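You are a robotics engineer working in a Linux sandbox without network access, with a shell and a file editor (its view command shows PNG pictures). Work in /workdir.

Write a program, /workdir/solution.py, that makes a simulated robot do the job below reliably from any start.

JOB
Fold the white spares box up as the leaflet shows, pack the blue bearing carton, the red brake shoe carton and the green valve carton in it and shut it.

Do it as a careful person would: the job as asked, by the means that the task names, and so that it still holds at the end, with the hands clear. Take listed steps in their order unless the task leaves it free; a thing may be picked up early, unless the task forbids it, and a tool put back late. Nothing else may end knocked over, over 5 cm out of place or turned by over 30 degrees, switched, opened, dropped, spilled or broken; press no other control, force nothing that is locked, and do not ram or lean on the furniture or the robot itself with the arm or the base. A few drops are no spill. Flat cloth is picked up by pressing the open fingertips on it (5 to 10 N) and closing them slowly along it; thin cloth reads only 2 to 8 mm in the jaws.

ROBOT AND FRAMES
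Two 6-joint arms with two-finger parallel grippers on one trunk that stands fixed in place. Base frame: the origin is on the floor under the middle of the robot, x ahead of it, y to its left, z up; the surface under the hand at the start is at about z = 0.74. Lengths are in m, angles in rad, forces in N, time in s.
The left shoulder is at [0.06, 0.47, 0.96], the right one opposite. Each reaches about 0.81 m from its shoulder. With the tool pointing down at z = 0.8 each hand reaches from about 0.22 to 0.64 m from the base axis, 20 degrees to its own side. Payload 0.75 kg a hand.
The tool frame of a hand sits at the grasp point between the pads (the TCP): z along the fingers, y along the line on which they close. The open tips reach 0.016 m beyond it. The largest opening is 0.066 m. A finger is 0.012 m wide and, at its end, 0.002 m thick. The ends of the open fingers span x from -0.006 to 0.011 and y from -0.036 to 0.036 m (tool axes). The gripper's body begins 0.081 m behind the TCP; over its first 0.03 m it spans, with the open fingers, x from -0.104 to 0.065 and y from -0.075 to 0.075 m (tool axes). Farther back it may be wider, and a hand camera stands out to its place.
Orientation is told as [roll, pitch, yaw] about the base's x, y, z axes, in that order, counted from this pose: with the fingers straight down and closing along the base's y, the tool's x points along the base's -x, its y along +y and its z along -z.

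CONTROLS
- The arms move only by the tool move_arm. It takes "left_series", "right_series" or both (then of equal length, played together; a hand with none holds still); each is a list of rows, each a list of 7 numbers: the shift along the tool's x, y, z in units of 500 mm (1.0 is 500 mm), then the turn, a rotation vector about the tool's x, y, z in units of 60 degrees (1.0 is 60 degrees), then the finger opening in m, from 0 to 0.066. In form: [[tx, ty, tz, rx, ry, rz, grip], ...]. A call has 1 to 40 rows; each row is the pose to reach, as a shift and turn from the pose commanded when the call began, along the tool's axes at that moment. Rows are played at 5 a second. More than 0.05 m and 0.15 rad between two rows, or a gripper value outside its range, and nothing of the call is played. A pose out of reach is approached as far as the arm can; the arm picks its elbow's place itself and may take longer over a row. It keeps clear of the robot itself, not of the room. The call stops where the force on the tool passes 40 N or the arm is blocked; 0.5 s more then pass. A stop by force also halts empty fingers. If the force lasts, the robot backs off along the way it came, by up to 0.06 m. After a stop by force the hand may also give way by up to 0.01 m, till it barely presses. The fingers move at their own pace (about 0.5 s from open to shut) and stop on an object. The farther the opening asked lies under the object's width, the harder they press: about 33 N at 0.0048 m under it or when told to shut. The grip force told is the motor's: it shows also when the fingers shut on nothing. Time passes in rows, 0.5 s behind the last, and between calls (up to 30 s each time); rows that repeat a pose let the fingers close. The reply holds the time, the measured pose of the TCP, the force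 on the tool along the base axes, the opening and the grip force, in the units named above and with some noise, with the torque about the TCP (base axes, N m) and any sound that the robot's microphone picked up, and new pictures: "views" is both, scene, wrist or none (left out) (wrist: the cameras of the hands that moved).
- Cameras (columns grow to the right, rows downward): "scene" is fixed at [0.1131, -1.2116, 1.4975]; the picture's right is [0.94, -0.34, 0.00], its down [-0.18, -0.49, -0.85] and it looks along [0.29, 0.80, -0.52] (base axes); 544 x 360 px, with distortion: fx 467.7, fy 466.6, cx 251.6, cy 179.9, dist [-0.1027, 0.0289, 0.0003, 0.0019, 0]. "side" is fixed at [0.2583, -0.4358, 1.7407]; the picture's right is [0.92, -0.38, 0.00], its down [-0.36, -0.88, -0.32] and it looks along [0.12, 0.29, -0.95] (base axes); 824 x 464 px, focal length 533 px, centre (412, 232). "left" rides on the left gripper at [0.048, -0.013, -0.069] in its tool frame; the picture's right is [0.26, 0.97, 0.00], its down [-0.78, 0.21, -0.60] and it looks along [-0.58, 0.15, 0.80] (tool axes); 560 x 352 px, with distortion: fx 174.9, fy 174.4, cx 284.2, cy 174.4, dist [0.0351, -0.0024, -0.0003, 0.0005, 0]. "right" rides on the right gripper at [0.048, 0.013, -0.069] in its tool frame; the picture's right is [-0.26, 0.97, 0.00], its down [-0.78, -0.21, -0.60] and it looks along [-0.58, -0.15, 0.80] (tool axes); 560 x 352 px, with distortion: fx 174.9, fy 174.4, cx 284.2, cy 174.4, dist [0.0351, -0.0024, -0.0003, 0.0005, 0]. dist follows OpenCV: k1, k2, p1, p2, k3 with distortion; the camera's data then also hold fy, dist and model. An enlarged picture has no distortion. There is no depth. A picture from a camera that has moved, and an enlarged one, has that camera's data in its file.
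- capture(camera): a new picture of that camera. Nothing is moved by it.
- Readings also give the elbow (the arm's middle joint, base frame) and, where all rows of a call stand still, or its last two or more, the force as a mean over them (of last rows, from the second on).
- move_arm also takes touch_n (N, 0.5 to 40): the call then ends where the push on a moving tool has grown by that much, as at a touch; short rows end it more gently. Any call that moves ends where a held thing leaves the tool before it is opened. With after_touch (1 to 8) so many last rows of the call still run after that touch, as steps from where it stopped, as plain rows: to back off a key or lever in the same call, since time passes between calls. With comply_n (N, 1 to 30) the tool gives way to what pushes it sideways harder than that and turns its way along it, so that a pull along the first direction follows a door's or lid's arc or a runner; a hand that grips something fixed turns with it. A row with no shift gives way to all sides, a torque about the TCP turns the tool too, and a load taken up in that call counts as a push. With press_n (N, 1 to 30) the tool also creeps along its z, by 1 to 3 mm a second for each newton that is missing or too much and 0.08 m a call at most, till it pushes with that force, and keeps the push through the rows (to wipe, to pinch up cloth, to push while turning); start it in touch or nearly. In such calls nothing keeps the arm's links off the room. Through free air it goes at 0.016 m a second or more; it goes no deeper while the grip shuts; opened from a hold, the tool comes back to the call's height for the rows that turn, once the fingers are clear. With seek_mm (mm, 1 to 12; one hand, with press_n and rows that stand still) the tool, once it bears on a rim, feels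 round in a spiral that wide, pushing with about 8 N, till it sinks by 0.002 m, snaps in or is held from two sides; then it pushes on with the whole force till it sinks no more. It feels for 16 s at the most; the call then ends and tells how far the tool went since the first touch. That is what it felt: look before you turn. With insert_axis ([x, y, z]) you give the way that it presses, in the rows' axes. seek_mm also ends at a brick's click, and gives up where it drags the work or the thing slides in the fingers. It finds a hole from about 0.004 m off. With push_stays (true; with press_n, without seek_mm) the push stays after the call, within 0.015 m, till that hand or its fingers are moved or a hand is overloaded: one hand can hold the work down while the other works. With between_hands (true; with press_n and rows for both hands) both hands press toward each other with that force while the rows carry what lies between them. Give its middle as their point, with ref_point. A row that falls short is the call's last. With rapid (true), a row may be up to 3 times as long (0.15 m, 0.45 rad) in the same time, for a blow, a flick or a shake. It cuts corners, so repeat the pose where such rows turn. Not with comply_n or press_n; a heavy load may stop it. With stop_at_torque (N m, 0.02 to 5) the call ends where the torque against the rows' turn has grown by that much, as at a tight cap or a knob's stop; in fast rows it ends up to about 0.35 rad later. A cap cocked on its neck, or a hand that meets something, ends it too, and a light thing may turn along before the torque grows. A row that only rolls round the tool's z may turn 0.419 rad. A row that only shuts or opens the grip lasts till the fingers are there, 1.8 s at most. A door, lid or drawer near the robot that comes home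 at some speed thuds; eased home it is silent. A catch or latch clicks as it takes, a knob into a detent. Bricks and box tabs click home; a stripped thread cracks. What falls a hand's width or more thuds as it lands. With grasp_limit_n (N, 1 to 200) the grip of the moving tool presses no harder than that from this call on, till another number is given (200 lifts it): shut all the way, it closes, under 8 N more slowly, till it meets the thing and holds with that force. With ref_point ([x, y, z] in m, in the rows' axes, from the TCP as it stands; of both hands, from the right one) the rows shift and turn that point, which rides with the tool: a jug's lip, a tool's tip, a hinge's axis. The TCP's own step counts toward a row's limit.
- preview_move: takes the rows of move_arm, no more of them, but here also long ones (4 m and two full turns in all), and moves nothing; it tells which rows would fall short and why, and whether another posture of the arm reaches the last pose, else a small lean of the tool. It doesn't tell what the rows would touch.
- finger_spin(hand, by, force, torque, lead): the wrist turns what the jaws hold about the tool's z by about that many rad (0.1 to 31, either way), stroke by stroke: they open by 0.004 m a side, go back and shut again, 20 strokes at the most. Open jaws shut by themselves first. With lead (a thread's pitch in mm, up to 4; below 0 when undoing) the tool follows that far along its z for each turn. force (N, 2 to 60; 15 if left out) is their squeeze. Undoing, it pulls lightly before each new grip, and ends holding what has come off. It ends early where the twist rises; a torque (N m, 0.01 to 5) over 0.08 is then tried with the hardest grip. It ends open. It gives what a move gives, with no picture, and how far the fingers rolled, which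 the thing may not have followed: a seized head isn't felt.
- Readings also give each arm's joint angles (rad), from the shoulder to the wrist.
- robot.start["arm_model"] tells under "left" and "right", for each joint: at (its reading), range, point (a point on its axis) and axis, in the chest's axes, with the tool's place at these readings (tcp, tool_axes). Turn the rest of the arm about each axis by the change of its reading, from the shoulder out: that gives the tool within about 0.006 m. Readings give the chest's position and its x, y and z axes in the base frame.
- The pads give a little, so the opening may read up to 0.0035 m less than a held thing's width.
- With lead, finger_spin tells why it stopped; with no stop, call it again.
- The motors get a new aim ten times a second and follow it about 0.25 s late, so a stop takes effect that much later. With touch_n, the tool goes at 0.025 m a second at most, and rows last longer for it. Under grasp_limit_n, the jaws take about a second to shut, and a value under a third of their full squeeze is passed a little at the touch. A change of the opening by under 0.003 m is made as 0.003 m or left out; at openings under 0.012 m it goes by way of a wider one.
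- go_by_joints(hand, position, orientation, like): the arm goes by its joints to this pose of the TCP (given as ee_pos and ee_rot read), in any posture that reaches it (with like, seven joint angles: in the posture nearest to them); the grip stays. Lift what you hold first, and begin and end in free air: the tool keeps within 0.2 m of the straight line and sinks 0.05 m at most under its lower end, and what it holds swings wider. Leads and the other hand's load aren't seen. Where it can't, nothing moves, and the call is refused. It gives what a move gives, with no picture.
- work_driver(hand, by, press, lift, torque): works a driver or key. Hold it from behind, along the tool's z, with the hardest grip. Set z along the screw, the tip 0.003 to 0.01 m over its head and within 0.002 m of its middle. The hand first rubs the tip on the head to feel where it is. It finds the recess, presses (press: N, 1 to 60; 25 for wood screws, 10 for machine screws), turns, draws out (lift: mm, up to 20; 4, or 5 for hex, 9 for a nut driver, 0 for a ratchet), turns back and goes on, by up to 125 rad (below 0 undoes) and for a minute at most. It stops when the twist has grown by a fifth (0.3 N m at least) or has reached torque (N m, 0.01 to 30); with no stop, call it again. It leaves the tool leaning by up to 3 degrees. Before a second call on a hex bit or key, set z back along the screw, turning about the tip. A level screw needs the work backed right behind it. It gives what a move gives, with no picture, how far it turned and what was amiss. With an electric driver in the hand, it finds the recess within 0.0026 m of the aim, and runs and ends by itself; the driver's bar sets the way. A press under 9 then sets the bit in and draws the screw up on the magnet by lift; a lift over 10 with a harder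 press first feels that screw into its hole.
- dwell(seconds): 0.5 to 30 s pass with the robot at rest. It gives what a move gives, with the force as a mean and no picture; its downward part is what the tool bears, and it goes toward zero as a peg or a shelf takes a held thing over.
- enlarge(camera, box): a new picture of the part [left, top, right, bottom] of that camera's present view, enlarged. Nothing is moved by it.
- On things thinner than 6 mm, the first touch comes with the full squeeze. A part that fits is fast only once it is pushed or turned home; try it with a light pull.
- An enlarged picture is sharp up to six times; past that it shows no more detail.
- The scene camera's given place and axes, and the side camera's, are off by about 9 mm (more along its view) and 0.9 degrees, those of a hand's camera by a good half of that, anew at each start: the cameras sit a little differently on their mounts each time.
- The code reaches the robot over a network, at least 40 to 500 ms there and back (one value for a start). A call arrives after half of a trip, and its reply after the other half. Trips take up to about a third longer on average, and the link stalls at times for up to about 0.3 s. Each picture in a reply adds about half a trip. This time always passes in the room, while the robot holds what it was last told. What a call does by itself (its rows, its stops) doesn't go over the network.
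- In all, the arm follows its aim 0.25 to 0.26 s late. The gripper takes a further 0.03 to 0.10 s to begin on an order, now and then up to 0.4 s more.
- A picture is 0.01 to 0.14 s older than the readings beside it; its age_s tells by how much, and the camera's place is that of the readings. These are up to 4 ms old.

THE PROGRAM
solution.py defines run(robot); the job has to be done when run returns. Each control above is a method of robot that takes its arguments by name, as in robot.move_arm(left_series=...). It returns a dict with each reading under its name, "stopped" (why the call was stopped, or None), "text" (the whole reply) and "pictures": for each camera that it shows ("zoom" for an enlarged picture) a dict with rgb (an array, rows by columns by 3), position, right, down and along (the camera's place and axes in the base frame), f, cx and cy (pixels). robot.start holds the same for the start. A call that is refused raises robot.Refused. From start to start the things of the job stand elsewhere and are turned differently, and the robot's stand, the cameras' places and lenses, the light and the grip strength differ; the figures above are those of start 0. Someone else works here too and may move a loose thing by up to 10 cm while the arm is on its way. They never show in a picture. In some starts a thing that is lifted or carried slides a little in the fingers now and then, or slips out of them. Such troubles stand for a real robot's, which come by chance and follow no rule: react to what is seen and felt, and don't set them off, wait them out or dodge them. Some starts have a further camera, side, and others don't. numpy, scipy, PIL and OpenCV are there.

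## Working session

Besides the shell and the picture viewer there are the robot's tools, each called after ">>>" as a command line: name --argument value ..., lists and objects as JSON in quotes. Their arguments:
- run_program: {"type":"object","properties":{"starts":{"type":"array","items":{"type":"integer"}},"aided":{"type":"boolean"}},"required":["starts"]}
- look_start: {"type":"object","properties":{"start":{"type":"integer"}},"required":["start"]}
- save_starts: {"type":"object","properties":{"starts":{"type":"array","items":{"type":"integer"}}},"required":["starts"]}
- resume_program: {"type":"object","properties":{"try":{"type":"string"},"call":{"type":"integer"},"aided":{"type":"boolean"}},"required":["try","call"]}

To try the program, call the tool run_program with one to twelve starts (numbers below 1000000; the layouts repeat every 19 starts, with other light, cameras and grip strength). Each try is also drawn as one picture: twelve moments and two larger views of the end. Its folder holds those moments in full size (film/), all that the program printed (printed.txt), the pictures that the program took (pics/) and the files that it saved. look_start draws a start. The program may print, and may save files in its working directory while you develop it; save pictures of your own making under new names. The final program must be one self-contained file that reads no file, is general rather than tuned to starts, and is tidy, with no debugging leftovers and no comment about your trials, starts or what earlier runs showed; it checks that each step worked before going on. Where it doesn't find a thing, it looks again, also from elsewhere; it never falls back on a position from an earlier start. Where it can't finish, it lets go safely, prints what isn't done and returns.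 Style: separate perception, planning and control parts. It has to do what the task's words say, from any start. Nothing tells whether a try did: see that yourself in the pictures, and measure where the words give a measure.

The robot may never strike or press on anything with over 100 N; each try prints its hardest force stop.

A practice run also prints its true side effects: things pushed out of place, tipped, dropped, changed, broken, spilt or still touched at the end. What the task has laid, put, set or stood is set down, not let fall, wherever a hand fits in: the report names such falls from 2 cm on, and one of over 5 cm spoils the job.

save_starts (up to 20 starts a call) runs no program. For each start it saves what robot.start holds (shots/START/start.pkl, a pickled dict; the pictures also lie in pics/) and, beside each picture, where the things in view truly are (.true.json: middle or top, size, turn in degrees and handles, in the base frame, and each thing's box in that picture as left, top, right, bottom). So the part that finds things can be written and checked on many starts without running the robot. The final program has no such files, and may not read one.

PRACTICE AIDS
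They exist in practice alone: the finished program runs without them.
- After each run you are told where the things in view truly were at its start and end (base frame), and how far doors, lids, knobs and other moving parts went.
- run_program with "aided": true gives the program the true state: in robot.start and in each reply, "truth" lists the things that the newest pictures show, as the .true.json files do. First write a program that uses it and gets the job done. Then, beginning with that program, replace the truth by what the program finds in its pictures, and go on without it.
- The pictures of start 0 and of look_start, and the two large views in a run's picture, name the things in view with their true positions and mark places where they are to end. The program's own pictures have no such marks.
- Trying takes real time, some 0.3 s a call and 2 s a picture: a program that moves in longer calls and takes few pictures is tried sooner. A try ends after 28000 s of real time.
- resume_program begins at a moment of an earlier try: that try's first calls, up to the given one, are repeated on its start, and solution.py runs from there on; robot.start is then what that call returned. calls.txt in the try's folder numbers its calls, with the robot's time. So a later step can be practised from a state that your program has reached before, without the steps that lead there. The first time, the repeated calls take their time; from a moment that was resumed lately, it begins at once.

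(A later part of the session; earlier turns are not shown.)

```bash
    LOOKOUTS = (aloft([0.35, 0.16, TABLE + 0.24]), aloft([0.50, 0.20, TABLE + 0.20], roll=-15 * DEG),
                aloft([0.37, 0.03, TABLE + 0.17], roll=-75 * DEG), aloft([0.28, 0.06, TABLE + 0.18]),
                aloft([0.42, 0.34, TABLE + 0.22]))

    def __init__(self, rig):
        self.rig = rig

    def glimpse(self, colour, near, radius):
        """The carton, if it shows within this radius of a point from where the hand is."""
        view = self.rig.view("left")
        spots = sorted(patches(view, colour), key=lambda spot: np.linalg.norm(spot - near))
        for spot in [spot for spot in spots if np.linalg.norm(spot - near) < radius][:3]:
            pixels = view.project(spot + 0.065 * np.array([EX, EY, -EX, -EY]))
            part = np.clip([pixels.min(0), pixels.max(0)], 0, view.white.shape[::-1])
            carton = fit_carton(self.rig.view("left", part.ravel().tolist()), colour, spot)
            if carton:
                return carton
        return None

    def find(self, colour):
        for lookout in self.LOOKOUTS:
            self.rig.move([lookout] * 2, [PARKED["right"]])
            carton = self.glimpse(colour, np.array([0.46, 0.08, TABLE]), 0.42)
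            if carton:
                return carton
        raise Trouble(f"the {colour} carton is not to be found")

    def room(self, carton):
        views = []
        for lookout in self.LOOKOUTS[:2]:
            self.rig.move([lookout] * 2)
            views.append(self.rig.view("left"))
        return room_around(views, carton)
'''
open('src/e_survey.py','w').write(s)
E
cat > src/f_skills.py <<'E'


# ======================================================================================
# Skills
# ======================================================================================

SETTING_TIME = 4.0
CLEAR = 0.10


class Crease:
    """Moves of one hand in the plane across a crease. Points in it are (outward, up) from the crease."""

    def __init__(self, box, name, aside=0.0, hand="right"):
        self.box, self.rig, self.arm = box, box.rig, box.rig.arms[hand]
        self.name, self.aside, self.length = name, aside, PANELS[name].length

    @property
    def frame(self):
        return self.box.pose @ PANELS[self.name].frame(self.aside)

    @property
    def angle(self):
        return self.box.angles[self.name]

    def way(self, inner, tilt, span, grip=None, push=(0, 0)):
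        """Waypoint with the inner fingertip at this point and the outer one `span` from it."""
        closing, frame = np.array([np.cos(tilt), 0, np.sin(tilt)]), self.frame
        middle, axes = apply(frame, np.array([inner[0], 0, inner[1]]) + closing * span / 2), frame[:3, :3]
        tip = pose(middle, self.arm.grasp_axes(axes @ cross(EY, closing), axes @ closing))
        return Way(tip, span if grip is None else grip, axes @ [push[0], 0, push[1]])

    def go(self, ways, **options):
        self.rig.move(**{self.arm.name: ways}, **options)

    def arrive(self, ways):
        """Come over the work through free air and see that the box is still there."""
        self.rig.travel(**{self.arm.name: ways})
        self.box.confirm(self.arm.name)


class Folder(Crease):
    """Raises a panel that lies flat on the table.

    One fingertip pins the card just inside the crease while the other bites the panel's edge, and the hand
    tips over. Once the edge stays high enough the panel is taken between the pads and bent past upright.
    """

    PIN = (0, -17)
    BITE_N = 12
    LEVEL = -2.4 * DEG
    TIPPED = 44 * DEG
    RAISED = 19 * DEG
    TAKEN = 80 * DEG
    ROOT = 15 * MM
    AWAY = (-0.01, 0.04)

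    def __init__(self, box, name, aside=0.0):
        super().__init__(box, name, aside)
        self.inset = min(8 * MM, (OPEN - self.length) / 2)
        self.wide = self.length + 2 * self.inset

    def clasp(self, angle, grip, root):
        """Waypoint with the pads on both faces of the panel, which stands at this angle."""
        return self.way(root * ray(angle), angle - 90 * DEG, 0, grip)

    def hover(self, height):
        return self.way((-self.inset, height), self.LEVEL, self.wide)

    def work(self, hold=SETTING_TIME):
        if self.angle < self.RAISED:
            self.arrive([self.hover(CLEAR), self.hover(0.05)])
            self.bite()
        else:
            self.bend(self.take(), hold)

    def bite(self, least=0.0, hold=0.0):
        def pin(tilt):
            return np.array([0, CARD / 2]) - self.inset * ray(tilt if self.inset < 0 else 0)

        span = self.inset + self.length * np.cos(self.angle)
        self.go([self.hover(0.02), self.hover(3 * MM), self.way(pin(0), self.LEVEL, self.wide, None, self.PIN)], step=0.008)
        self.go([self.way(pin(0), self.LEVEL, span, max(least, span - 10 * MM), self.PIN)] * 3, grasp_limit_n=self.BITE_N)
        span = self.arm.opening
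        self.go([self.way(pin(tilt), tilt, span - max(self.inset, 0) * (1 - np.cos(tilt)), max(least, span - 12 * MM), self.PIN)
                 for tilt in np.linspace(0, self.TIPPED, 8)])
        if hold:
            self.rig.wait(hold)
        tilt, span = self.TIPPED, self.arm.opening
        self.go([self.way(pin(tilt) + [0, 3 * MM], tilt, span, span + 4 * MM)] +
                [self.way(pin(tilt) + [0, 5 * MM], tilt, wider) for wider in np.linspace(span, OPEN, 4)[1:]] +
                [self.way(pin(tilt) + self.AWAY, tilt, OPEN), self.hover(CLEAR)], grasp_limit_n=200)

    def take(self):
        """Close the jaws so that the edge stays put on the outer pad while the inner fingertip levers the panel up.

        Gives how far from the crease the fingertips end.
        """
        taken = max(self.angle, self.TAKEN)
        depth = min(self.length * np.sin(self.angle) - MM, self.length - self.ROOT)
        along, closing = ray(taken), ray(taken - 90 * DEG)

        def way(span, grip, above=0.0):
            edge = self.length * ray(taken - np.arctan2(span, depth))
            return self.way(edge + (above - depth) * along - span * closing, taken - 90 * DEG, span, grip)

        span = depth * np.tan(taken - self.angle)
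        wide = max(span + 14 * MM, 0.03)
        self.arrive([way(span, OPEN, CLEAR), way(span, OPEN, depth + 0.03)])
        self.go([way(span, wide, above) for above in (depth + 5 * MM, depth + 5 * MM, 0)], step=0.01)
        self.go([way(span, span + CARD)] + [way(less, 0) for less in np.linspace(span, 0, 4)[1:]] + [way(0, 0)])
        self.go([way(0, 0)] * 2, grasp_limit_n=199)
        if self.arm.squeeze < 25:
            self.go([way(0, self.arm.opening + 3 * MM), way(0, 0), way(0, 0)])
        return self.length - depth

    def bend(self, root, hold):
        """Bend the panel as far as the gripper's body lets it, wait for the crease to set, and ease it back."""
        def sweep(first, last):
            return [self.clasp(angle, 0, root) for angle in np.linspace(first, last, int(abs(last - first) / (6 * DEG)) + 2)]

        furthest = np.pi - np.arctan2(0.082, root + 0.097)
        self.go(sweep(max(self.angle, self.TAKEN), furthest))
        self.rig.wait(hold)
        rest = rest_angle(furthest)
        self.go(sweep(furthest, rest) + [self.clasp(rest, 0.04, root)] * 2 + [self.clasp(rest, 0.04, CLEAR)])

    def carry(self, goal):
        """Take the box by this standing wall and slide it to the goal."""
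        up = self.angle
        self.arrive([self.clasp(up, OPEN, root) for root in (CLEAR, 0.08)])
        self.go([self.clasp(up, grip, self.ROOT) for grip in (0.04, 0, 0)], step=0.015)
        self.box.shape = Shape(goal, self.box.angles)
        self.go([self.clasp(up, grip, self.ROOT) for grip in (0, 0, 0, 0.04, 0.04)] + [self.clasp(up, 0.04, CLEAR)],
                step=0.02)


class Roller(Folder):
    """Raises the front wall, at whose rim the inner wall already stands up."""

    AWAY = (-0.045, 0.06)

    def __init__(self, box):
        super().__init__(box, "front")
        self.length += PANELS["top"].length + CARD / 2
        self.wide = OPEN

    def work(self, hold=SETTING_TIME):
        rim = self.length * np.cos(self.angle) + PANELS["inner"].length * max(np.cos(slope("inner", self.box.angles)), 0)
        self.inset = min(4 * MM, OPEN - rim)
        self.arrive([self.way((rim + 8 * MM - OPEN, height), self.LEVEL, OPEN) for height in (0.12, CLEAR)])
        self.go([self.way((rim + 8 * MM - OPEN, 0.03), self.LEVEL, OPEN)])
        self.bite(43 * MM, hold)


class Locker(Crease):
    """Stands the front wall up and rolls the inner wall over the ears, straddling both like a clothes peg."""

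    # Height of the outer fingertip (mm), tilt (degrees), span (mm), inward and downward push (N).
    PEG = np.array([(46, -30, 66, 4.7, 0), (46, -30, 50, 4, 0), (44, -3, 43, 2, 4), (26, -2, 33, 1.5, 10),
                    (14, -1, 20, 1.5, 10), (6, 0, 9.6, 2, 5)])
    TILT = -30 * DEG

    def __init__(self, box):
        super().__init__(box, "front", 0.04, "left")

    def peg(self, height, tilt, span, inward=0.0, downward=0.0):
        inner = np.array([CARD / 2, height * MM]) - span * MM * ray(tilt * DEG)
        return self.way(inner, tilt * DEG, span * MM, push=(-inward, -downward))

    def shove(self, angle, slack=0.0):
        """Waypoint with the outer fingertip just under the rim and the other beyond the inner wall."""
        outer = 0.046 * ray(angle) + (CARD / 2 + slack) * ray(angle - 90 * DEG)
        return self.way(outer - OPEN * ray(self.TILT), self.TILT, OPEN, push=7 * (angle - self.angle) * ray(angle + 90 * DEG))

    def work(self):
        def pin(height, push=0.0):
            return Way(self.box.pose @ pose([0.04, -0.115, height], tool_axes([0, 0.35, -1], -EX)), 0.06, -EZ * push)

        def press(height, push=0.0, y=0.077):
            return Way(self.box.pose @ pose([-0.075, y, height], tool_axes([0.1, 0, -1], -EX)), 0, -EZ * push)

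        rig, clicks = self.rig, self.rig.clicks
        rig.travel(right=[pin(CLEAR), pin(0.03)])
        rig.move(right=[pin(CARD), pin(CARD, 22)], step=0.008)
        self.arrive([self.way((0.01, height), self.TILT, OPEN) for height in (0.15, 0.12)])
        self.go([self.shove(self.angle, 0.01)], step=0.015)
        self.go([self.shove(angle) for angle in np.linspace(self.angle, 90 * DEG, 7)])
        self.box.expect(front=90, top=82, inner=98)
        for first, last in zip(self.PEG, self.PEG[1:]):
            self.go([self.peg(*shape) for shape in np.linspace(first, last, 6)[1:]], step=0.008)
        rig.wait(2)
        rig.travel(right=[pin(CARD), pin(CLEAR), press(0.09, y=-0.08), press(0.08), press(0.075)])
        self.box.follow("right")
        rig.move(right=[press(0.07), press(0.06)], step=0.008)
        with contextlib.suppress(Trouble):
            for force in (16, 24, 30, 34, 38, 42):
                rig.move(right=[press(RIM, force)] * 2)
                if rig.clicks >= clicks + 2:
                    break
        rig.move(right=[press(0.06), press(0.075), press(CLEAR, y=-0.1)])
        self.go([self.peg(*shape[:3]) for shape in self.PEG[::-1]] + [self.way((-0.03, 0.13), self.TILT, OPEN)], step=0.008)


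def fold_ear(box, name):
    """While the left hand pins the blank, take an ear between the pads from above and turn it about its crease."""
    rig, ear = box.rig, PANELS[name]
    side, first, lean = PANELS[ear.parent], round(box.angles[name] / DEG), box.angles[ear.parent]

    def way(angle, grip, height=30 * MM, lean=87 * DEG):
        tip = side.crease + side.outward * height + ear.outward * (abs(ear.crease[1]) + 46 * MM)
        axes = tool_axes(-side.outward, -EZ * ear.outward[1])
        return Way(box.pose @ folded(name, {ear.parent: lean, name: angle * DEG}) @ pose(tip, axes), grip)

    def pin(height, push=0.0):
        spot = apply(box.pose, [0.015 - 0.045 * side.outward[0], 0.166, height])
        return stand(rig.arms["left"], spot, 36 * DEG, push, 0.055)

    rig.travel(left=[pin(CLEAR), pin(0.03)], right=[way(80, OPEN, 0.12), way(first, OPEN, CLEAR), way(first, OPEN, 0.08)])
    box.confirm("right")
    rig.move([pin(CARD), pin(0, 15)], [way(first, 0.04, 0.06, lean)], step=0.008)
    rig.move(right=[way(first, grip, lean=lean) for grip in (0.04, 0, 0)] +
             [way(angle, 0) for angle in [*range(first, 154, 7), 154]], step=0.015)
    rig.wait(SETTING_TIME)
    rig.move(right=[way(angle, 0) for angle in range(154, 89, -8)] + [way(90, grip) for grip in (0, 0.03, 0.03)] +
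             [way(90, 0.03, CLEAR)])
    rig.move([pin(0), pin(0.03), pin(CLEAR)])


def stand(arm, point, lean, push=0.0, grip=0.0):
    """Waypoint for fingertips on a point, leaning toward the arm's shoulder and pressing down."""
    outward = arm.outward(point)
    axes = arm.grasp_axes(outward * np.sin(lean) - EZ * np.cos(lean), cross(EZ, outward))
    return Way(pose(point + EZ * 4.5 * MM * np.sin(lean), axes), grip, -EZ * push)


def drag(rig, strokes, force, grip=0.0):
    """Slide a thing over the table under the fingertips. Each hand's stroke is (from, to, lean)."""
    paths = [{}, {}, {}]
    for hand, (first, last, lean) in strokes.items():
        arm, pull = rig.arms[hand], 0.3 * force * (last - first) / max(np.linalg.norm(last - first), 5 * MM)
        start, end = (stand(arm, point - 2.5 * MM * EZ, lean, force, grip) for point in (first, last))
        paths[0][hand] = [stand(arm, first, lean, 0, grip), start]
        paths[1][hand] = [Way(way.tip, grip, way.push + pull) for way in (start, end)]
        paths[2][hand] = [stand(arm, last + height * EZ, lean, 0, grip) for height in (0, 0.03, 0.08)]
    for path, step in zip(paths, (0.008, 0.02, 0.04)):
        rig.move(**path, step=step)


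def slide_blank(box, goal):
    """Drag the flat blank to the goal, with both hands if both reach it."""
    rig, spots = box.rig, {"right": ((0, -0.110, CARD), 10 * DEG), "left": ((0, 0.166, CARD), 35 * DEG)}
    if not rig.arms["left"].reaches(stand(rig.arms["left"], apply(box.pose, spots["left"][0]), 35 * DEG).tip):
        spots = {"right": ((0, -0.06, CARD), 20 * DEG)}
    rig.travel(**{hand: [stand(rig.arms[hand], apply(box.pose, spot) + height * EZ, lean) for height in (0.12, 0.04)]
                  for hand, (spot, lean) in spots.items()})
    box.confirm("right")
    drag(rig, {hand: (apply(box.pose, spot), apply(goal, spot), lean) for hand, (spot, lean) in spots.items()}, 10)
    box.shape = Shape(goal, box.angles)


def move_box(box, goal):
    """Bring the box to the goal, by a side wall if one stands."""
    walls = [Folder(box, name, -0.01) for name in ("far side", "near side") if box.angles[name] > 70 * DEG]
    for wall in walls:
        tip = wall.clasp(wall.angle, 0, CLEAR).tip
        if wall.arm.reaches(tip) and wall.arm.reaches(goal @ inverse(box.pose) @ tip):
            return wall.carry(goal)
    return slide_blank(box, goal)


class Closer(Crease):
    """Swings the back wall and the lid over with the right hand, while the left holds the rim or tucks the flap."""

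    SLANT = -65 * DEG

    def __init__(self, box):
        super().__init__(box, "back")
        self.helper = Crease(box, "front", 0.0, "left")

    def on_rim(self, away=0.0, push=(0, 0)):
        """Waypoint with one left fingertip on top of the front rim and the other against the front wall."""
        return self.helper.way((-4.5 * MM + away / 2, RIM - CARD / 2 + away), -40 * DEG, 8 * MM, push=push)

    def hold_rim(self):
        self.helper.arrive([self.on_rim(0.07), self.on_rim(0.03)])
        self.helper.go([self.on_rim(4 * MM), self.on_rim(), self.on_rim(0, (-1, -16))], step=0.008)

    def raise_lid(self):
        """Take the lid by a wing, stand it upright until the back crease has set, and ease it back."""
        def way(angle, grip, away=0.0):
            along = np.array([0, np.sin(36 * DEG), -np.cos(36 * DEG)])
            tip = pose([PANELS["near wing"].crease[0], -0.187, 0.012] - along * away, tool_axes(along, -EX))
            return Way(self.box.pose @ folded("lid", {"back": angle * DEG}) @ tip, grip)

        first, self.helper.aside = round(self.angle / DEG), 0.03
        self.hold_rim()
        self.arrive([way(first, OPEN, 0.13), way(first, OPEN, 0.07)])
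        self.go([way(first, 0.03)], step=0.01)
        self.box.expect(back=40)
        self.go([way(first, 0)] * 3 + [way(angle, 0) for angle in [*range(first, 90, 5), 90]])
        self.rig.wait(2 * SETTING_TIME)
        self.go([way(angle, 0) for angle in range(90, 44, -5)] + [way(45, 0.03)] * 3 + [way(45, 0.03, 0.13)])
        self.helper.go([self.on_rim(), self.on_rim(0.06)])

    def astride(self, lid, push):
        """Waypoint with one fingertip on the upright back wall and the other on the lid, at this angle in degrees."""
        lid, tilt = lid * DEG, (lid / 18 - 50) * DEG
        spot = np.array([0, self.length]) + 0.045 * ray(90 * DEG + lid) + CARD / 2 * ray(lid)
        return self.way(spot, tilt, (CARD / 2 - spot[0]) / np.cos(tilt), push=-push * ray(lid))

    def on_flap(self, lid, flap, push=0.0, away=0.0):
        """Waypoint with the left fingertips on the flap, at these angles in degrees."""
        hinge = np.array([-2 * PANELS["front"].crease[1], self.length]) + PANELS["lid"].length * ray((90 - lid) * DEG)
        spot = hinge + 0.02 * ray((90 - lid - flap) * DEG) + (CARD / 2 + away) * ray((180 - lid - flap) * DEG)
        return self.helper.way(spot, -50 * DEG, 0, push=(-push, 0))

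    def shut(self):
        rig = self.rig
        self.hold_rim()
        rig.travel(right=[self.way((0.21, 0.22), -30 * DEG, 0), self.way((0.21, 0.1), self.SLANT, 0)])
        self.go([self.way(point, self.SLANT, 0) for point in ((0.19, 0.07), (0.08, 0.07), (0.04, 0.09))] +
                [self.astride(0, 1)], step=0.012)
        self.box.expect(back=90, lid=45)
        self.go([self.astride(lid, 3) for lid in range(0, 51, 5)])
        self.helper.go([self.on_rim(), self.helper.way((0.03, 0.065), -50 * DEG, 0), self.on_flap(67, 84, away=0.035)], step=0.015)
        self.go([self.astride(lid, 5) for lid in range(52, 69, 4)])
        self.helper.go([self.on_flap(67, 84, away=0.01), self.on_flap(67, 84), self.on_flap(67, 104, 5)], step=0.005)
        lids = (70, 73, 76, 78, 80)
        rig.move([self.on_flap(lid, 104, 5) for lid in lids], [self.astride(lid + 1, 6) for lid in lids])
        self.helper.go([self.on_flap(80, 98), self.on_flap(78, 80, away=0.04)], step=0.015)
        self.box.expect(back=89, lid=92)
        self.go([self.astride(lid, 8) for lid in (83, 86, 90)] + [self.astride(90, 14)])
        rig.wait(2 * SETTING_TIME)
        self.go([self.astride(90, 0), self.way((-0.02, 0.09), -45 * DEG, OPEN), self.way((-0.02, 0.16), -20 * DEG, OPEN)])


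class Packer:
    """Handles the cartons with the left hand."""

    SQUEEZE_N = 14
    BITE = 0.012

    def __init__(self, box):
        self.box, self.rig, self.arm, self.finder = box, box.rig, box.rig.arms["left"], Finder(box.rig)

    def sight(self, colour, carton):
        """The carton as it lies now, seen from close by."""
        seen = self.finder.glimpse(colour, carton.spot, 0.06)
        if not seen or np.linalg.norm(seen.spot - carton.spot) > 0.012:
            raise Trouble(f"the {colour} carton has moved")
        return seen

    def shift(self, colour, carton, place):
        """Slide a carton to where the hand can take it once the box is at this place."""
        goal = handy_spot(self.finder.room(carton), carton, self.arm, place)
        top, move = carton.size[2] * EZ, goal - carton.spot
        lean = least_lean(self.arm, lambda lean: stand(self.arm, carton.spot + CLEAR * EZ, lean).tip)
        self.rig.travel(left=[stand(self.arm, carton.spot + top + height * EZ, lean, 0, OPEN) for height in (0.11, 0.07)])
        spot = self.sight(colour, carton).spot + top
        drag(self.rig, {"left": (spot, spot + move, lean)}, 6, 0.015)

    def pack(self, colour, carton):
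        def over(height, grip):
            return Way(pose(carton.spot + height * EZ, self.arm.grasp_axes(-EZ, carton.pose[:3, 1])), grip)

        def inside(height, lean):
            axes = self.box.pose[:3, :3]
            along = axes @ [0, -np.sin(lean), -np.cos(lean)]
            return pose(apply(self.box.pose, [*BERTHS[colour], CARD + height]), self.arm.grasp_axes(along, axes[:, 0]))

        rig, width, low = self.rig, carton.size[1], carton.size[2] - self.BITE
        lean = least_lean(self.arm, lambda lean: inside(CLEAR, lean))
        rig.travel(left=[over(0.13, OPEN), over(CLEAR, OPEN)])
        carton = self.sight(colour, carton)
        rig.move([over(low + 0.03, width + 0.016)])
        rig.move([over(low, width + 0.016)], step=0.008)
        rig.move([over(low, 0)] * 3, grasp_limit_n=self.SQUEEZE_N)
        if abs(self.arm.opening - width) > 6 * MM:
            raise Trouble(f"the {colour} carton is not in the jaws")
        rig.move([over(low + 0.08, 0), Way(inside(low + 0.08, lean), 0)], step=0.03, carrying=True)
        rig.move([Way(inside(low + 3 * MM, lean), 0), Way(inside(low, lean), 0, -2 * EZ)], step=0.01, carrying=True)
        rig.move([Way(inside(height, lean), width + 6 * MM) for height in (low, low, low + 0.02, 0.11)], step=0.02,
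                 grasp_limit_n=200)
E
cat > src/g_job.py <<'E'


# ======================================================================================
# The job
# ======================================================================================


class Job:
    """The steps of the leaflet, each repeated until the pictures show that it has worked."""

    def __init__(self, rig):
        self.rig, self.box, self.place = rig, None, FOLDING_PLACE

    def degrees(self, name):
        return self.box.angles[name] / DEG

    def attempt(self, action):
        try:
            action()
        except Trouble as trouble:
            print(f"Starting this step afresh: {trouble}")
            self.rig.let_go()

    def keep_in_place(self, slack):
        for _ in range(4):
            gap = pose_gap(self.place, self.box.pose)
            if max(np.linalg.norm(gap[:3]), 0.15 * abs(gap[5])) < slack:
                return
            self.attempt(lambda: move_box(self.box, self.place))
            self.box.survey({})
            slack += 2 * MM

    def repeat(self, action, done, worked, tries, slack=0.018):
        """Do the action until it is done. `worked` gives the creases it bends, with the angles they may end at."""
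        for _ in range(tries):
            if not done():
                self.keep_in_place(slack)
                self.attempt(action)
                self.box.survey(worked)
        if not done():
            raise Trouble("the card does not stay as it should: " + ", ".join(worked))

    def stand_up(self, name, aside, hold, least):
        self.repeat(lambda: Folder(self.box, name, aside).work(hold), lambda: self.degrees(name) > least, {name: (0, 99)}, 10)

    def find_box(self):
        self.box = Box(self.rig, calibrate(self.rig))

    def raise_sides(self):
        self.keep_in_place(8 * MM)
        for name in ("near side", "far side"):
            self.stand_up(name, -0.03, 15, 82)

    def turn_ears_in(self):
        for name in ("far front ear", "far back ear", "near back ear", "near front ear"):
            self.repeat(lambda: fold_ear(self.box, name), lambda: self.degrees(name) > 82, {name: (0, 105)}, 4)

    def raise_front(self):
        self.stand_up("inner", 0.0, SETTING_TIME, 68)
        self.repeat(lambda: Roller(self.box).work(), lambda: self.degrees("front") > 44, {"front": (0, 69), "inner": (60, 105)}, 7)

    def make_room(self):
        packer = Packer(self.box)
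        for colour in CARTONS:
            for _ in range(3):
                carton = packer.finder.find(colour)
                if not crowds(carton.spot, PACKING_PLACE):
                    break
                self.attempt(lambda: packer.shift(colour, carton, PACKING_PLACE))
        self.place = PACKING_PLACE

    def locked(self):
        return self.degrees("front") > 83 and slope("inner", self.box.angles) > 250 * DEG

    def lock_front(self):
        self.repeat(lambda: Locker(self.box).work(), self.locked, {"front": (42, 90), "inner": (2, 104)}, 4, 5 * MM)

    def raise_lid(self):
        for name, aside in (("near wing", 0.0), ("far wing", 0.0), ("flap", -0.02)):
            self.stand_up(name, aside, 8, 80)
        self.repeat(lambda: Closer(self.box).raise_lid(), lambda: self.degrees("back") > 27, {"back": (0, 60), "lid": (-3, 24)},
                    4, 8 * MM)

    def pack(self):
        self.keep_in_place(0.012)
        packer = Packer(self.box)
        for colour in CARTONS:
            for _ in range(7):
                carton = packer.finder.find(colour)
                if stowed(carton, self.box.pose):
                    break
                if crowds(carton.spot, self.box.pose, -0.012) or not in_reach(carton.spot, packer.arm):
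                    self.attempt(lambda: packer.shift(colour, carton, self.box.pose))
                else:
                    self.attempt(lambda: packer.pack(colour, carton))
            else:
                raise Trouble(f"the {colour} carton does not get into the box")
        self.box.survey({"back": (15, 60)})

    def shut(self):
        self.repeat(lambda: Closer(self.box).shut(), lambda: slope("lid", self.box.angles) > 177 * DEG,
                    {"back": (29, 89), "lid": (2, 95)}, 3)


def run(robot):
    job = Job(Rig(robot))
    steps = [("finding the box", job.find_box), ("raising the side walls", job.raise_sides),
             ("turning the ears in", job.turn_ears_in), ("raising the front wall", job.raise_front),
             ("making room for the box", job.make_room), ("locking the front wall", job.lock_front),
             ("folding the lid up", job.raise_lid), ("packing the cartons", job.pack), ("shutting the box", job.shut)]
    for number, (_, step) in enumerate(steps):
        try:
            step()
        except Trouble as trouble:
            job.rig.let_go()
            print(f"Stopped, as {trouble}. Not done: {', '.join(name for name, _ in steps[number:])}.")
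            return
    print("The box is folded, packed and shut.")
E
cat > src/e_a_plan.py <<'E'


# ======================================================================================
# Planning
# ======================================================================================
# The box is worked at two places that suit the arms' reach: at the first the right hand gets at all walls,
# at the second the left hand gets at the front wall and the inside.

FOLDING_PLACE = pose([0.41, -0.235, TABLE])
PACKING_PLACE = pose([0.378, -0.085, TABLE], rot(EZ * 11 * DEG))
BERTHS = {"green": (-0.022, -0.042), "blue": (-0.032, 0.026), "red": (0.034, 0.014)}


def least_lean(arm, tip_at):
    """The smallest lean at which the arm reaches a pose, which is given as a function of the lean."""
    for lean in np.arange(0, 50, 3) * DEG:
        if arm.reaches(tip_at(lean)):
            return lean
    raise Trouble(f"the {arm.name} hand does not reach that far")


def in_reach(spots, arm, margin=0.0):
    """Whether the arm gets to these spots with its fingers straight down."""
    return np.linalg.norm((spots - arm.chain.points[0])[..., :2], axis=-1) < 0.58 - margin


def crowds(spots, place, margin=0.0):
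    """Whether a carton at these spots is too near to a box at this place for the hand to take it."""
    local = apply(inverse(place), spots)
    return (abs(local[..., 0]) < 0.165 + margin) & (local[..., 1] < 0.145 + margin)


def stowed(carton, place):
    """Whether a carton lies in the box, clear of where the lid's wings and flap come down."""
    return bool(np.all(abs(apply(inverse(place), carton.corners)[:, :2] - [0, -0.007]) < [0.088, 0.073]))


def handy_spot(room, carton, arm, place):
    """The spot to slide a carton to: in reach, clear of the box and of all else, by a short and open way."""
    good = in_reach(GRID, arm, 0.025) & ~crowds(GRID, place, 0.025) & (room > 0.04)
    spots = GRID[good]
    if not len(spots):
        raise Trouble("the table has no room for a carton")
    shares = np.linspace(0.3, 1, 12)[:, None, None]
    columns, rows = np.moveaxis(np.round(cells(carton.spot + shares * (spots - carton.spot))).astype(int), -1, 0)
    cost = (np.linalg.norm(spots - carton.spot, axis=1) + 10 * np.maximum(0.04 - room[rows, columns].min(0), 0) +
            2 * np.maximum(0.06 - room[good], 0))
    return spots[cost.argmin()]
E
python3 - <<'E'
s=open('/workdir/src/b_model.py').read()
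i=s.index('def rest_angle'); j=s.index('CARTONS =')
s=s[:i]+'''def slope(name, angles):
    """How far a panel has turned in all, where its crease and those it hangs on are parallel."""
    return sum(angles[each] for each in lineage(name))


def rest_angle(bend):
    """Where a crease springs back to from a bend that was held for a while."""
    return 0.63 * (bend - 7.5 * DEG)


'''+s[j:]
s=s.replace("CARD = 2.7 * MM\n","CARD = 2.7 * MM\nRIM = 56 * MM\n")
open('/workdir/src/b_model.py','w').write(s)
s=open('/workdir/src/e_survey.py').read()
s=s.replace('''    def confirm(self, hand):''','''    def follow(self, hand):
        """Take up, from where a hand is, how far the box has slid during the work."""
        self.adopt(self.shape, [self.rig.view(hand)], {})

    def confirm(self, hand):''')
open('/workdir/src/e_survey.py','w').write(s)
s=open('/workdir/src/dev.py').read()
s=s.replace("s.reply['time']","s.t").replace("s.n+=1;","s.n+=1; s.t=r.get('time',getattr(s,'t',0));").replace("def view(s,hand):\n        v=_Rig.view(s,hand)","def view(s,hand,part=None):\n        v=_Rig.view(s,hand,part)").replace("name=='capture'","name in('capture','enlarge')").replace("v.id=(hand,s.npic-1)","v.id=(hand if part is None else 'zoom',s.npic-1)")
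s=s.replace("dump('cal.pkl',{h:a.chain.__dict__ for h,a in rig.arms.items()})","dump('cal.pkl',({h:a.chain.__dict__ for h,a in rig.arms.items()},rig.gauge))")
s+='''def perr(P):
    g=pose_gap(P,RIG.gauge@RIG.B); return 'err(%.1f %.1f %.1f)'%(g[0]*1000,g[1]*1000,g[5]/DEG) if RIG.ang else 'at(%.3f %.3f %.1f)'%(P[0,3],P[1,3],np.arctan2(P[1,0],P[0,0])/DEG)
_Box=Box
class Box(_Box):
    def __init__(s,*a):
        global BOX; _Box.__init__(s,*a); BOX=s
    def survey(s,worked):
        s.rig.quiet=True
        try: _Box.survey(s,worked)
        finally: s.rig.quiet=False
    def adopt(s,guess,views,worked):
        ok=_Box.adopt(s,guess,views,worked); R=s.rig
        dump('looks.pkl',dict(n=R.n,guess=(guess.pose,guess.angles),views=[vrec(v) for v in views],worked=worked,B=R.gauge@R.B,ang=dict(R.ang),out=(s.pose,s.angles),ok=ok))
        print(R.n,' LOOK',ok,'%d/%d'%support(s.shape,views),perr(s.pose),*['%s %.0f/%.0f'%(short(k),v/DEG,R.ang.get(k,0)/DEG) for k,v in s.angles.items() if k in worked or R.ang and abs(v-R.ang.get(k,0))>3*DEG])
        return ok
_fit_carton=fit_carton
def fit_carton(view,colour,near):
    c=_fit_carton(view,colour,near); t=[t for k,t in RIG.things.items() if k.startswith(colour) and 'carton' in k]
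    dump('cartons.pkl',dict(n=RIG.n,view=vrec(view),colour=colour,near=near,t=t))
    print(RIG.n,' CARTON',colour,near.round(3)[:2],c and (c.size*1000,(apply(inverse(BOX.pose),c.spot)[:2]*1000).round())+(('err',((c.spot-apply(RIG.gauge,t[0]['centre']))[:2]*1000).round(1),round(float((np.arctan2(c.pose[1,0],c.pose[0,0])/DEG-t[0]['yaw']+90)%180-90))) if t else ()))
    return c
def _wrap(name):
    f=getattr(Job,name)
    def g(s,*a):
        if 'RES' in globals():
            if not RES.get('on') and name!=RES['step']:
                if s.box is None: s.box=Box(s.rig,Shape(*RES['box']))
                if name=='make_room': s.place=PACKING_PLACE
                return
            RES['on']=True
        print('==',name,'call',s.rig.n,'wall %.0f cpu %.0f'%(_time.time()-T0,_time.process_time())); f(s,*a)
        if 'RES' in globals() and name==RES['last']: raise Trouble('practice ends')
    setattr(Job,name,g)
for _n in 'find_box raise_sides turn_ears_in raise_front make_room lock_front raise_lid pack shut'.split(): _wrap(_n)
_init=Rig.__init__
def _resumed(s,robot):
    if 'RES' not in globals(): return _init(s,robot)
    st=dict(RES['reply'],**robot.start); st.update(arm_model=RES['AM'],pictures={h:dict(position=[0,0,0],right=EX,down=EY,along=EZ) for h in HANDS}); robot.start.update(st)
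    _init(s,robot); s.n=RES['n']; s.ang=RES['ang']; s.shown=dict(s.ang); s.B=RES['B']; s.gauge=RES['gauge']
    for h,a in s.arms.items(): a.chain.__dict__.update(RES['chains'][h]); a.__dict__.update(RES['arms'][h])
Rig.__init__=_resumed
'''
open('/workdir/src/dev.py','w').write(s)
E
cat > tools/res.py <<'E'
"python3 tools/res.py runs/xxx call step [last]: writes src/res.py with the controller's state at that call"
import sys,pickle,base64,logs,os,glob
d=sys.argv[1].rstrip('/'); L=[e for e in logs.read(d) if e['n']<=int(sys.argv[2])]; e=dict(L[-1]); k=d.split('start')[-1]
e['reply']=[x for x in L if 'left_ee_pos' in x['reply']][-1]['reply']; del e['kw']
c=[f for f in sorted(glob.glob('/workdir/runs/*_start%s/cal.pkl'%k)) if f.split('/')[-2]<=d.split('/')[-1]][-1]
e['chains'],e['gauge']=pickle.load(open(c,'rb')); e['AM']=pickle.load(open('/workdir/shots/0/start.pkl','rb'))['arm_model']
e['step']=sys.argv[3]; e['last']=(sys.argv[4:] or [''])[0]
open('/workdir/src/res.py','w').write('\nimport base64\nRES=pickle.loads(base64.b64decode(%r))\n'%base64.b64encode(pickle.dumps(e)))
E
cat > tools/mock.py <<'E'
"""kinematic dry run of the whole job: python3 tools/mock.py starts..."""
import sys,pickle,json,glob,os,numpy as np,traceback
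from scipy.spatial.transform import Rotation as Rot
exec(''.join(open(f).read() for f in sorted(glob.glob('/workdir/src/[a-z]_*.py'))))
Arm.trim=lambda s:0
def survey(s,worked):
    middle=np.clip(s.pose[:3,3],(0.37,-0.25,TABLE),(0.43,-0.08,TABLE)); height=max(0.15,np.vstack(s.shape.corners())[:,2].max()-TABLE+0.06)
    for o,r,l in s.LOOKOUTS[:2]: s.rig.move([PARKED['left']],[Way(pose(middle+[*o,height],rot(EZ*r*DEG)@rot(-EY*l*DEG)@DOWN),OPEN)]*2)
    n=next(iter(worked),None); a=s.angles.get(n,0)/DEG
    if n=='front' and a<45: s.expect(front=a+25)
    elif n and n not in('front','back'): s.expect(**{n:90 if 'ear' in n else 22 if a<19 else 78 if n=='inner' else 86})
Box.survey=survey; Box.confirm=Box.follow=lambda *a:0
Finder.glimpse=lambda s,c,*a:C[c]
Finder.room=lambda s,c:np.minimum(GRID[...,0]-0.25,0.1)
_pack=Packer.pack; _hs=handy_spot
def pack(s,colour,c): M.width=c.size[1]; _pack(s,colour,c); C[colour]=Carton(*apply(s.box.pose,[*BERTHS[colour],0])[:2],101*DEG,c.size)
Packer.pack=pack
def handy_spot(room,c,*a):
    g=_hs(room,c,*a); M.after=c,g; return g
_shift=Packer.shift
def shift(s,colour,c,*a): _shift(s,colour,c,*a); C[colour]=Carton(*M.after[1][:2],np.arctan2(c.pose[1,0],c.pose[0,0]),c.size)
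Packer.shift=shift
def attempt(s,a):
    try: a()
    except Trouble as t: raise RuntimeError(t)
Job.attempt=attempt
class Mock:
    class Refused(Exception): pass
    def __init__(s,st):
        s.start=st; s.now=dict(st); s.arms={h:Arm(h,st,st['pictures'][h]) for h in HANDS}; s.warn=set(); s.n=0
        for h,a in s.arms.items(): a.chain.tip=np.zeros(3)
    def move_arm(s,**kw):
        s.n+=1
        for h in HANDS:
            if h+'_series' not in kw: continue
            a=s.arms[h]; o=a.aim
            for r in kw[h+'_series']:
                a.aim=o@pose(np.array(r[:3])*.5,rot(np.array(r[3:6])*np.pi/3)); a.q,m=a.chain.solve(a.aim,a.q)
                if m>0.003 or abs(a.q[4])<0.15 or a.q[2]<0.4 or abs(a.q[5])>2.9:
                    w=(h,'/'.join(f.name for f in traceback.extract_stack()[2:-3] if f.name not in('repeat','attempt','<lambda>')))
                    if w not in s.warn: print('  mock:',*w,round(m,4),a.q.round(2)); s.warn.add(w)
            s.now[h+'_ee_pos']=a.aim[:3,3].tolist(); s.now[h+'_ee_rot']=Rot.from_matrix(a.aim[:3,:3]@DOWN).as_euler('xyz').tolist(); g=kw.get('grasp_limit_n',99)
            s.now[h+'_joint angles']=np.insert(a.q,2,0).tolist(); s.now[h+'_opening']=s.width if g<50 and h=='left' else r[6]+(0.006 if g<50 else 0); s.now[h+'_grasp_force']=30; n=len(kw[h+'_series'])
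        s.now['time']+=n*.2+.9; s.now['stopped']=None
        return dict(s.now)
    def __getattr__(s,n): return lambda **k: dict(s.now)
for k in sys.argv[1:] or ['0']:
    T={t['name']:t for f in glob.glob('/workdir/shots/%s/pics/*.true.json'%k) for t in json.load(open(f))['things']}; b=T['white spares box']
    calibrate=lambda rig: Shape(pose([*b['centre'][:2],TABLE],rot(EZ*(b['yaw']-180)*DEG)),FLAT)
    C={n.split()[0]:Carton(*t['centre'][:2],t['yaw']*DEG,CARTONS[n.split()[0]]) for n,t in T.items() if 'carton' in n and n.split()[0] in CARTONS}
    M=Mock(pickle.load(open('/workdir/shots/%s/start.pkl'%k,'rb')))
    try: run(M); print(k,'mock ok',round(M.now['time']),M.n)
    except Exception as e: print(k,'FAIL',repr(e),[(f.name,f.lineno) for f in traceback.extract_tb((e.__context__ or e).__traceback__)])
E
sh b.sh; time python3 tools/mock.py 0 17
```

```text
  mock: right raise_lid/stand_up/work/bite/go 0.0001 [ 0.45  0.58  2.03 -2.01  0.15  0.65]
  mock: right raise_lid/stand_up/work/bend/go 0.0 [ 0.46  0.48  2.09 -1.69  0.15  0.34]
The box is folded, packed and shut.
0 mock ok 636 216
  mock: right raise_lid/stand_up/work/bite/go 0.0001 [ 0.45  0.58  2.03 -2.02  0.15  0.66]
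  mock: right raise_lid/stand_up/work/bend/go 0.0 [ 0.46  0.48  2.09 -1.7   0.15  0.35]
The box is folded, packed and shut.
17 mock ok 627 211
real	0m21.613s
user	0m21.342s
sys	0m0.168s
```

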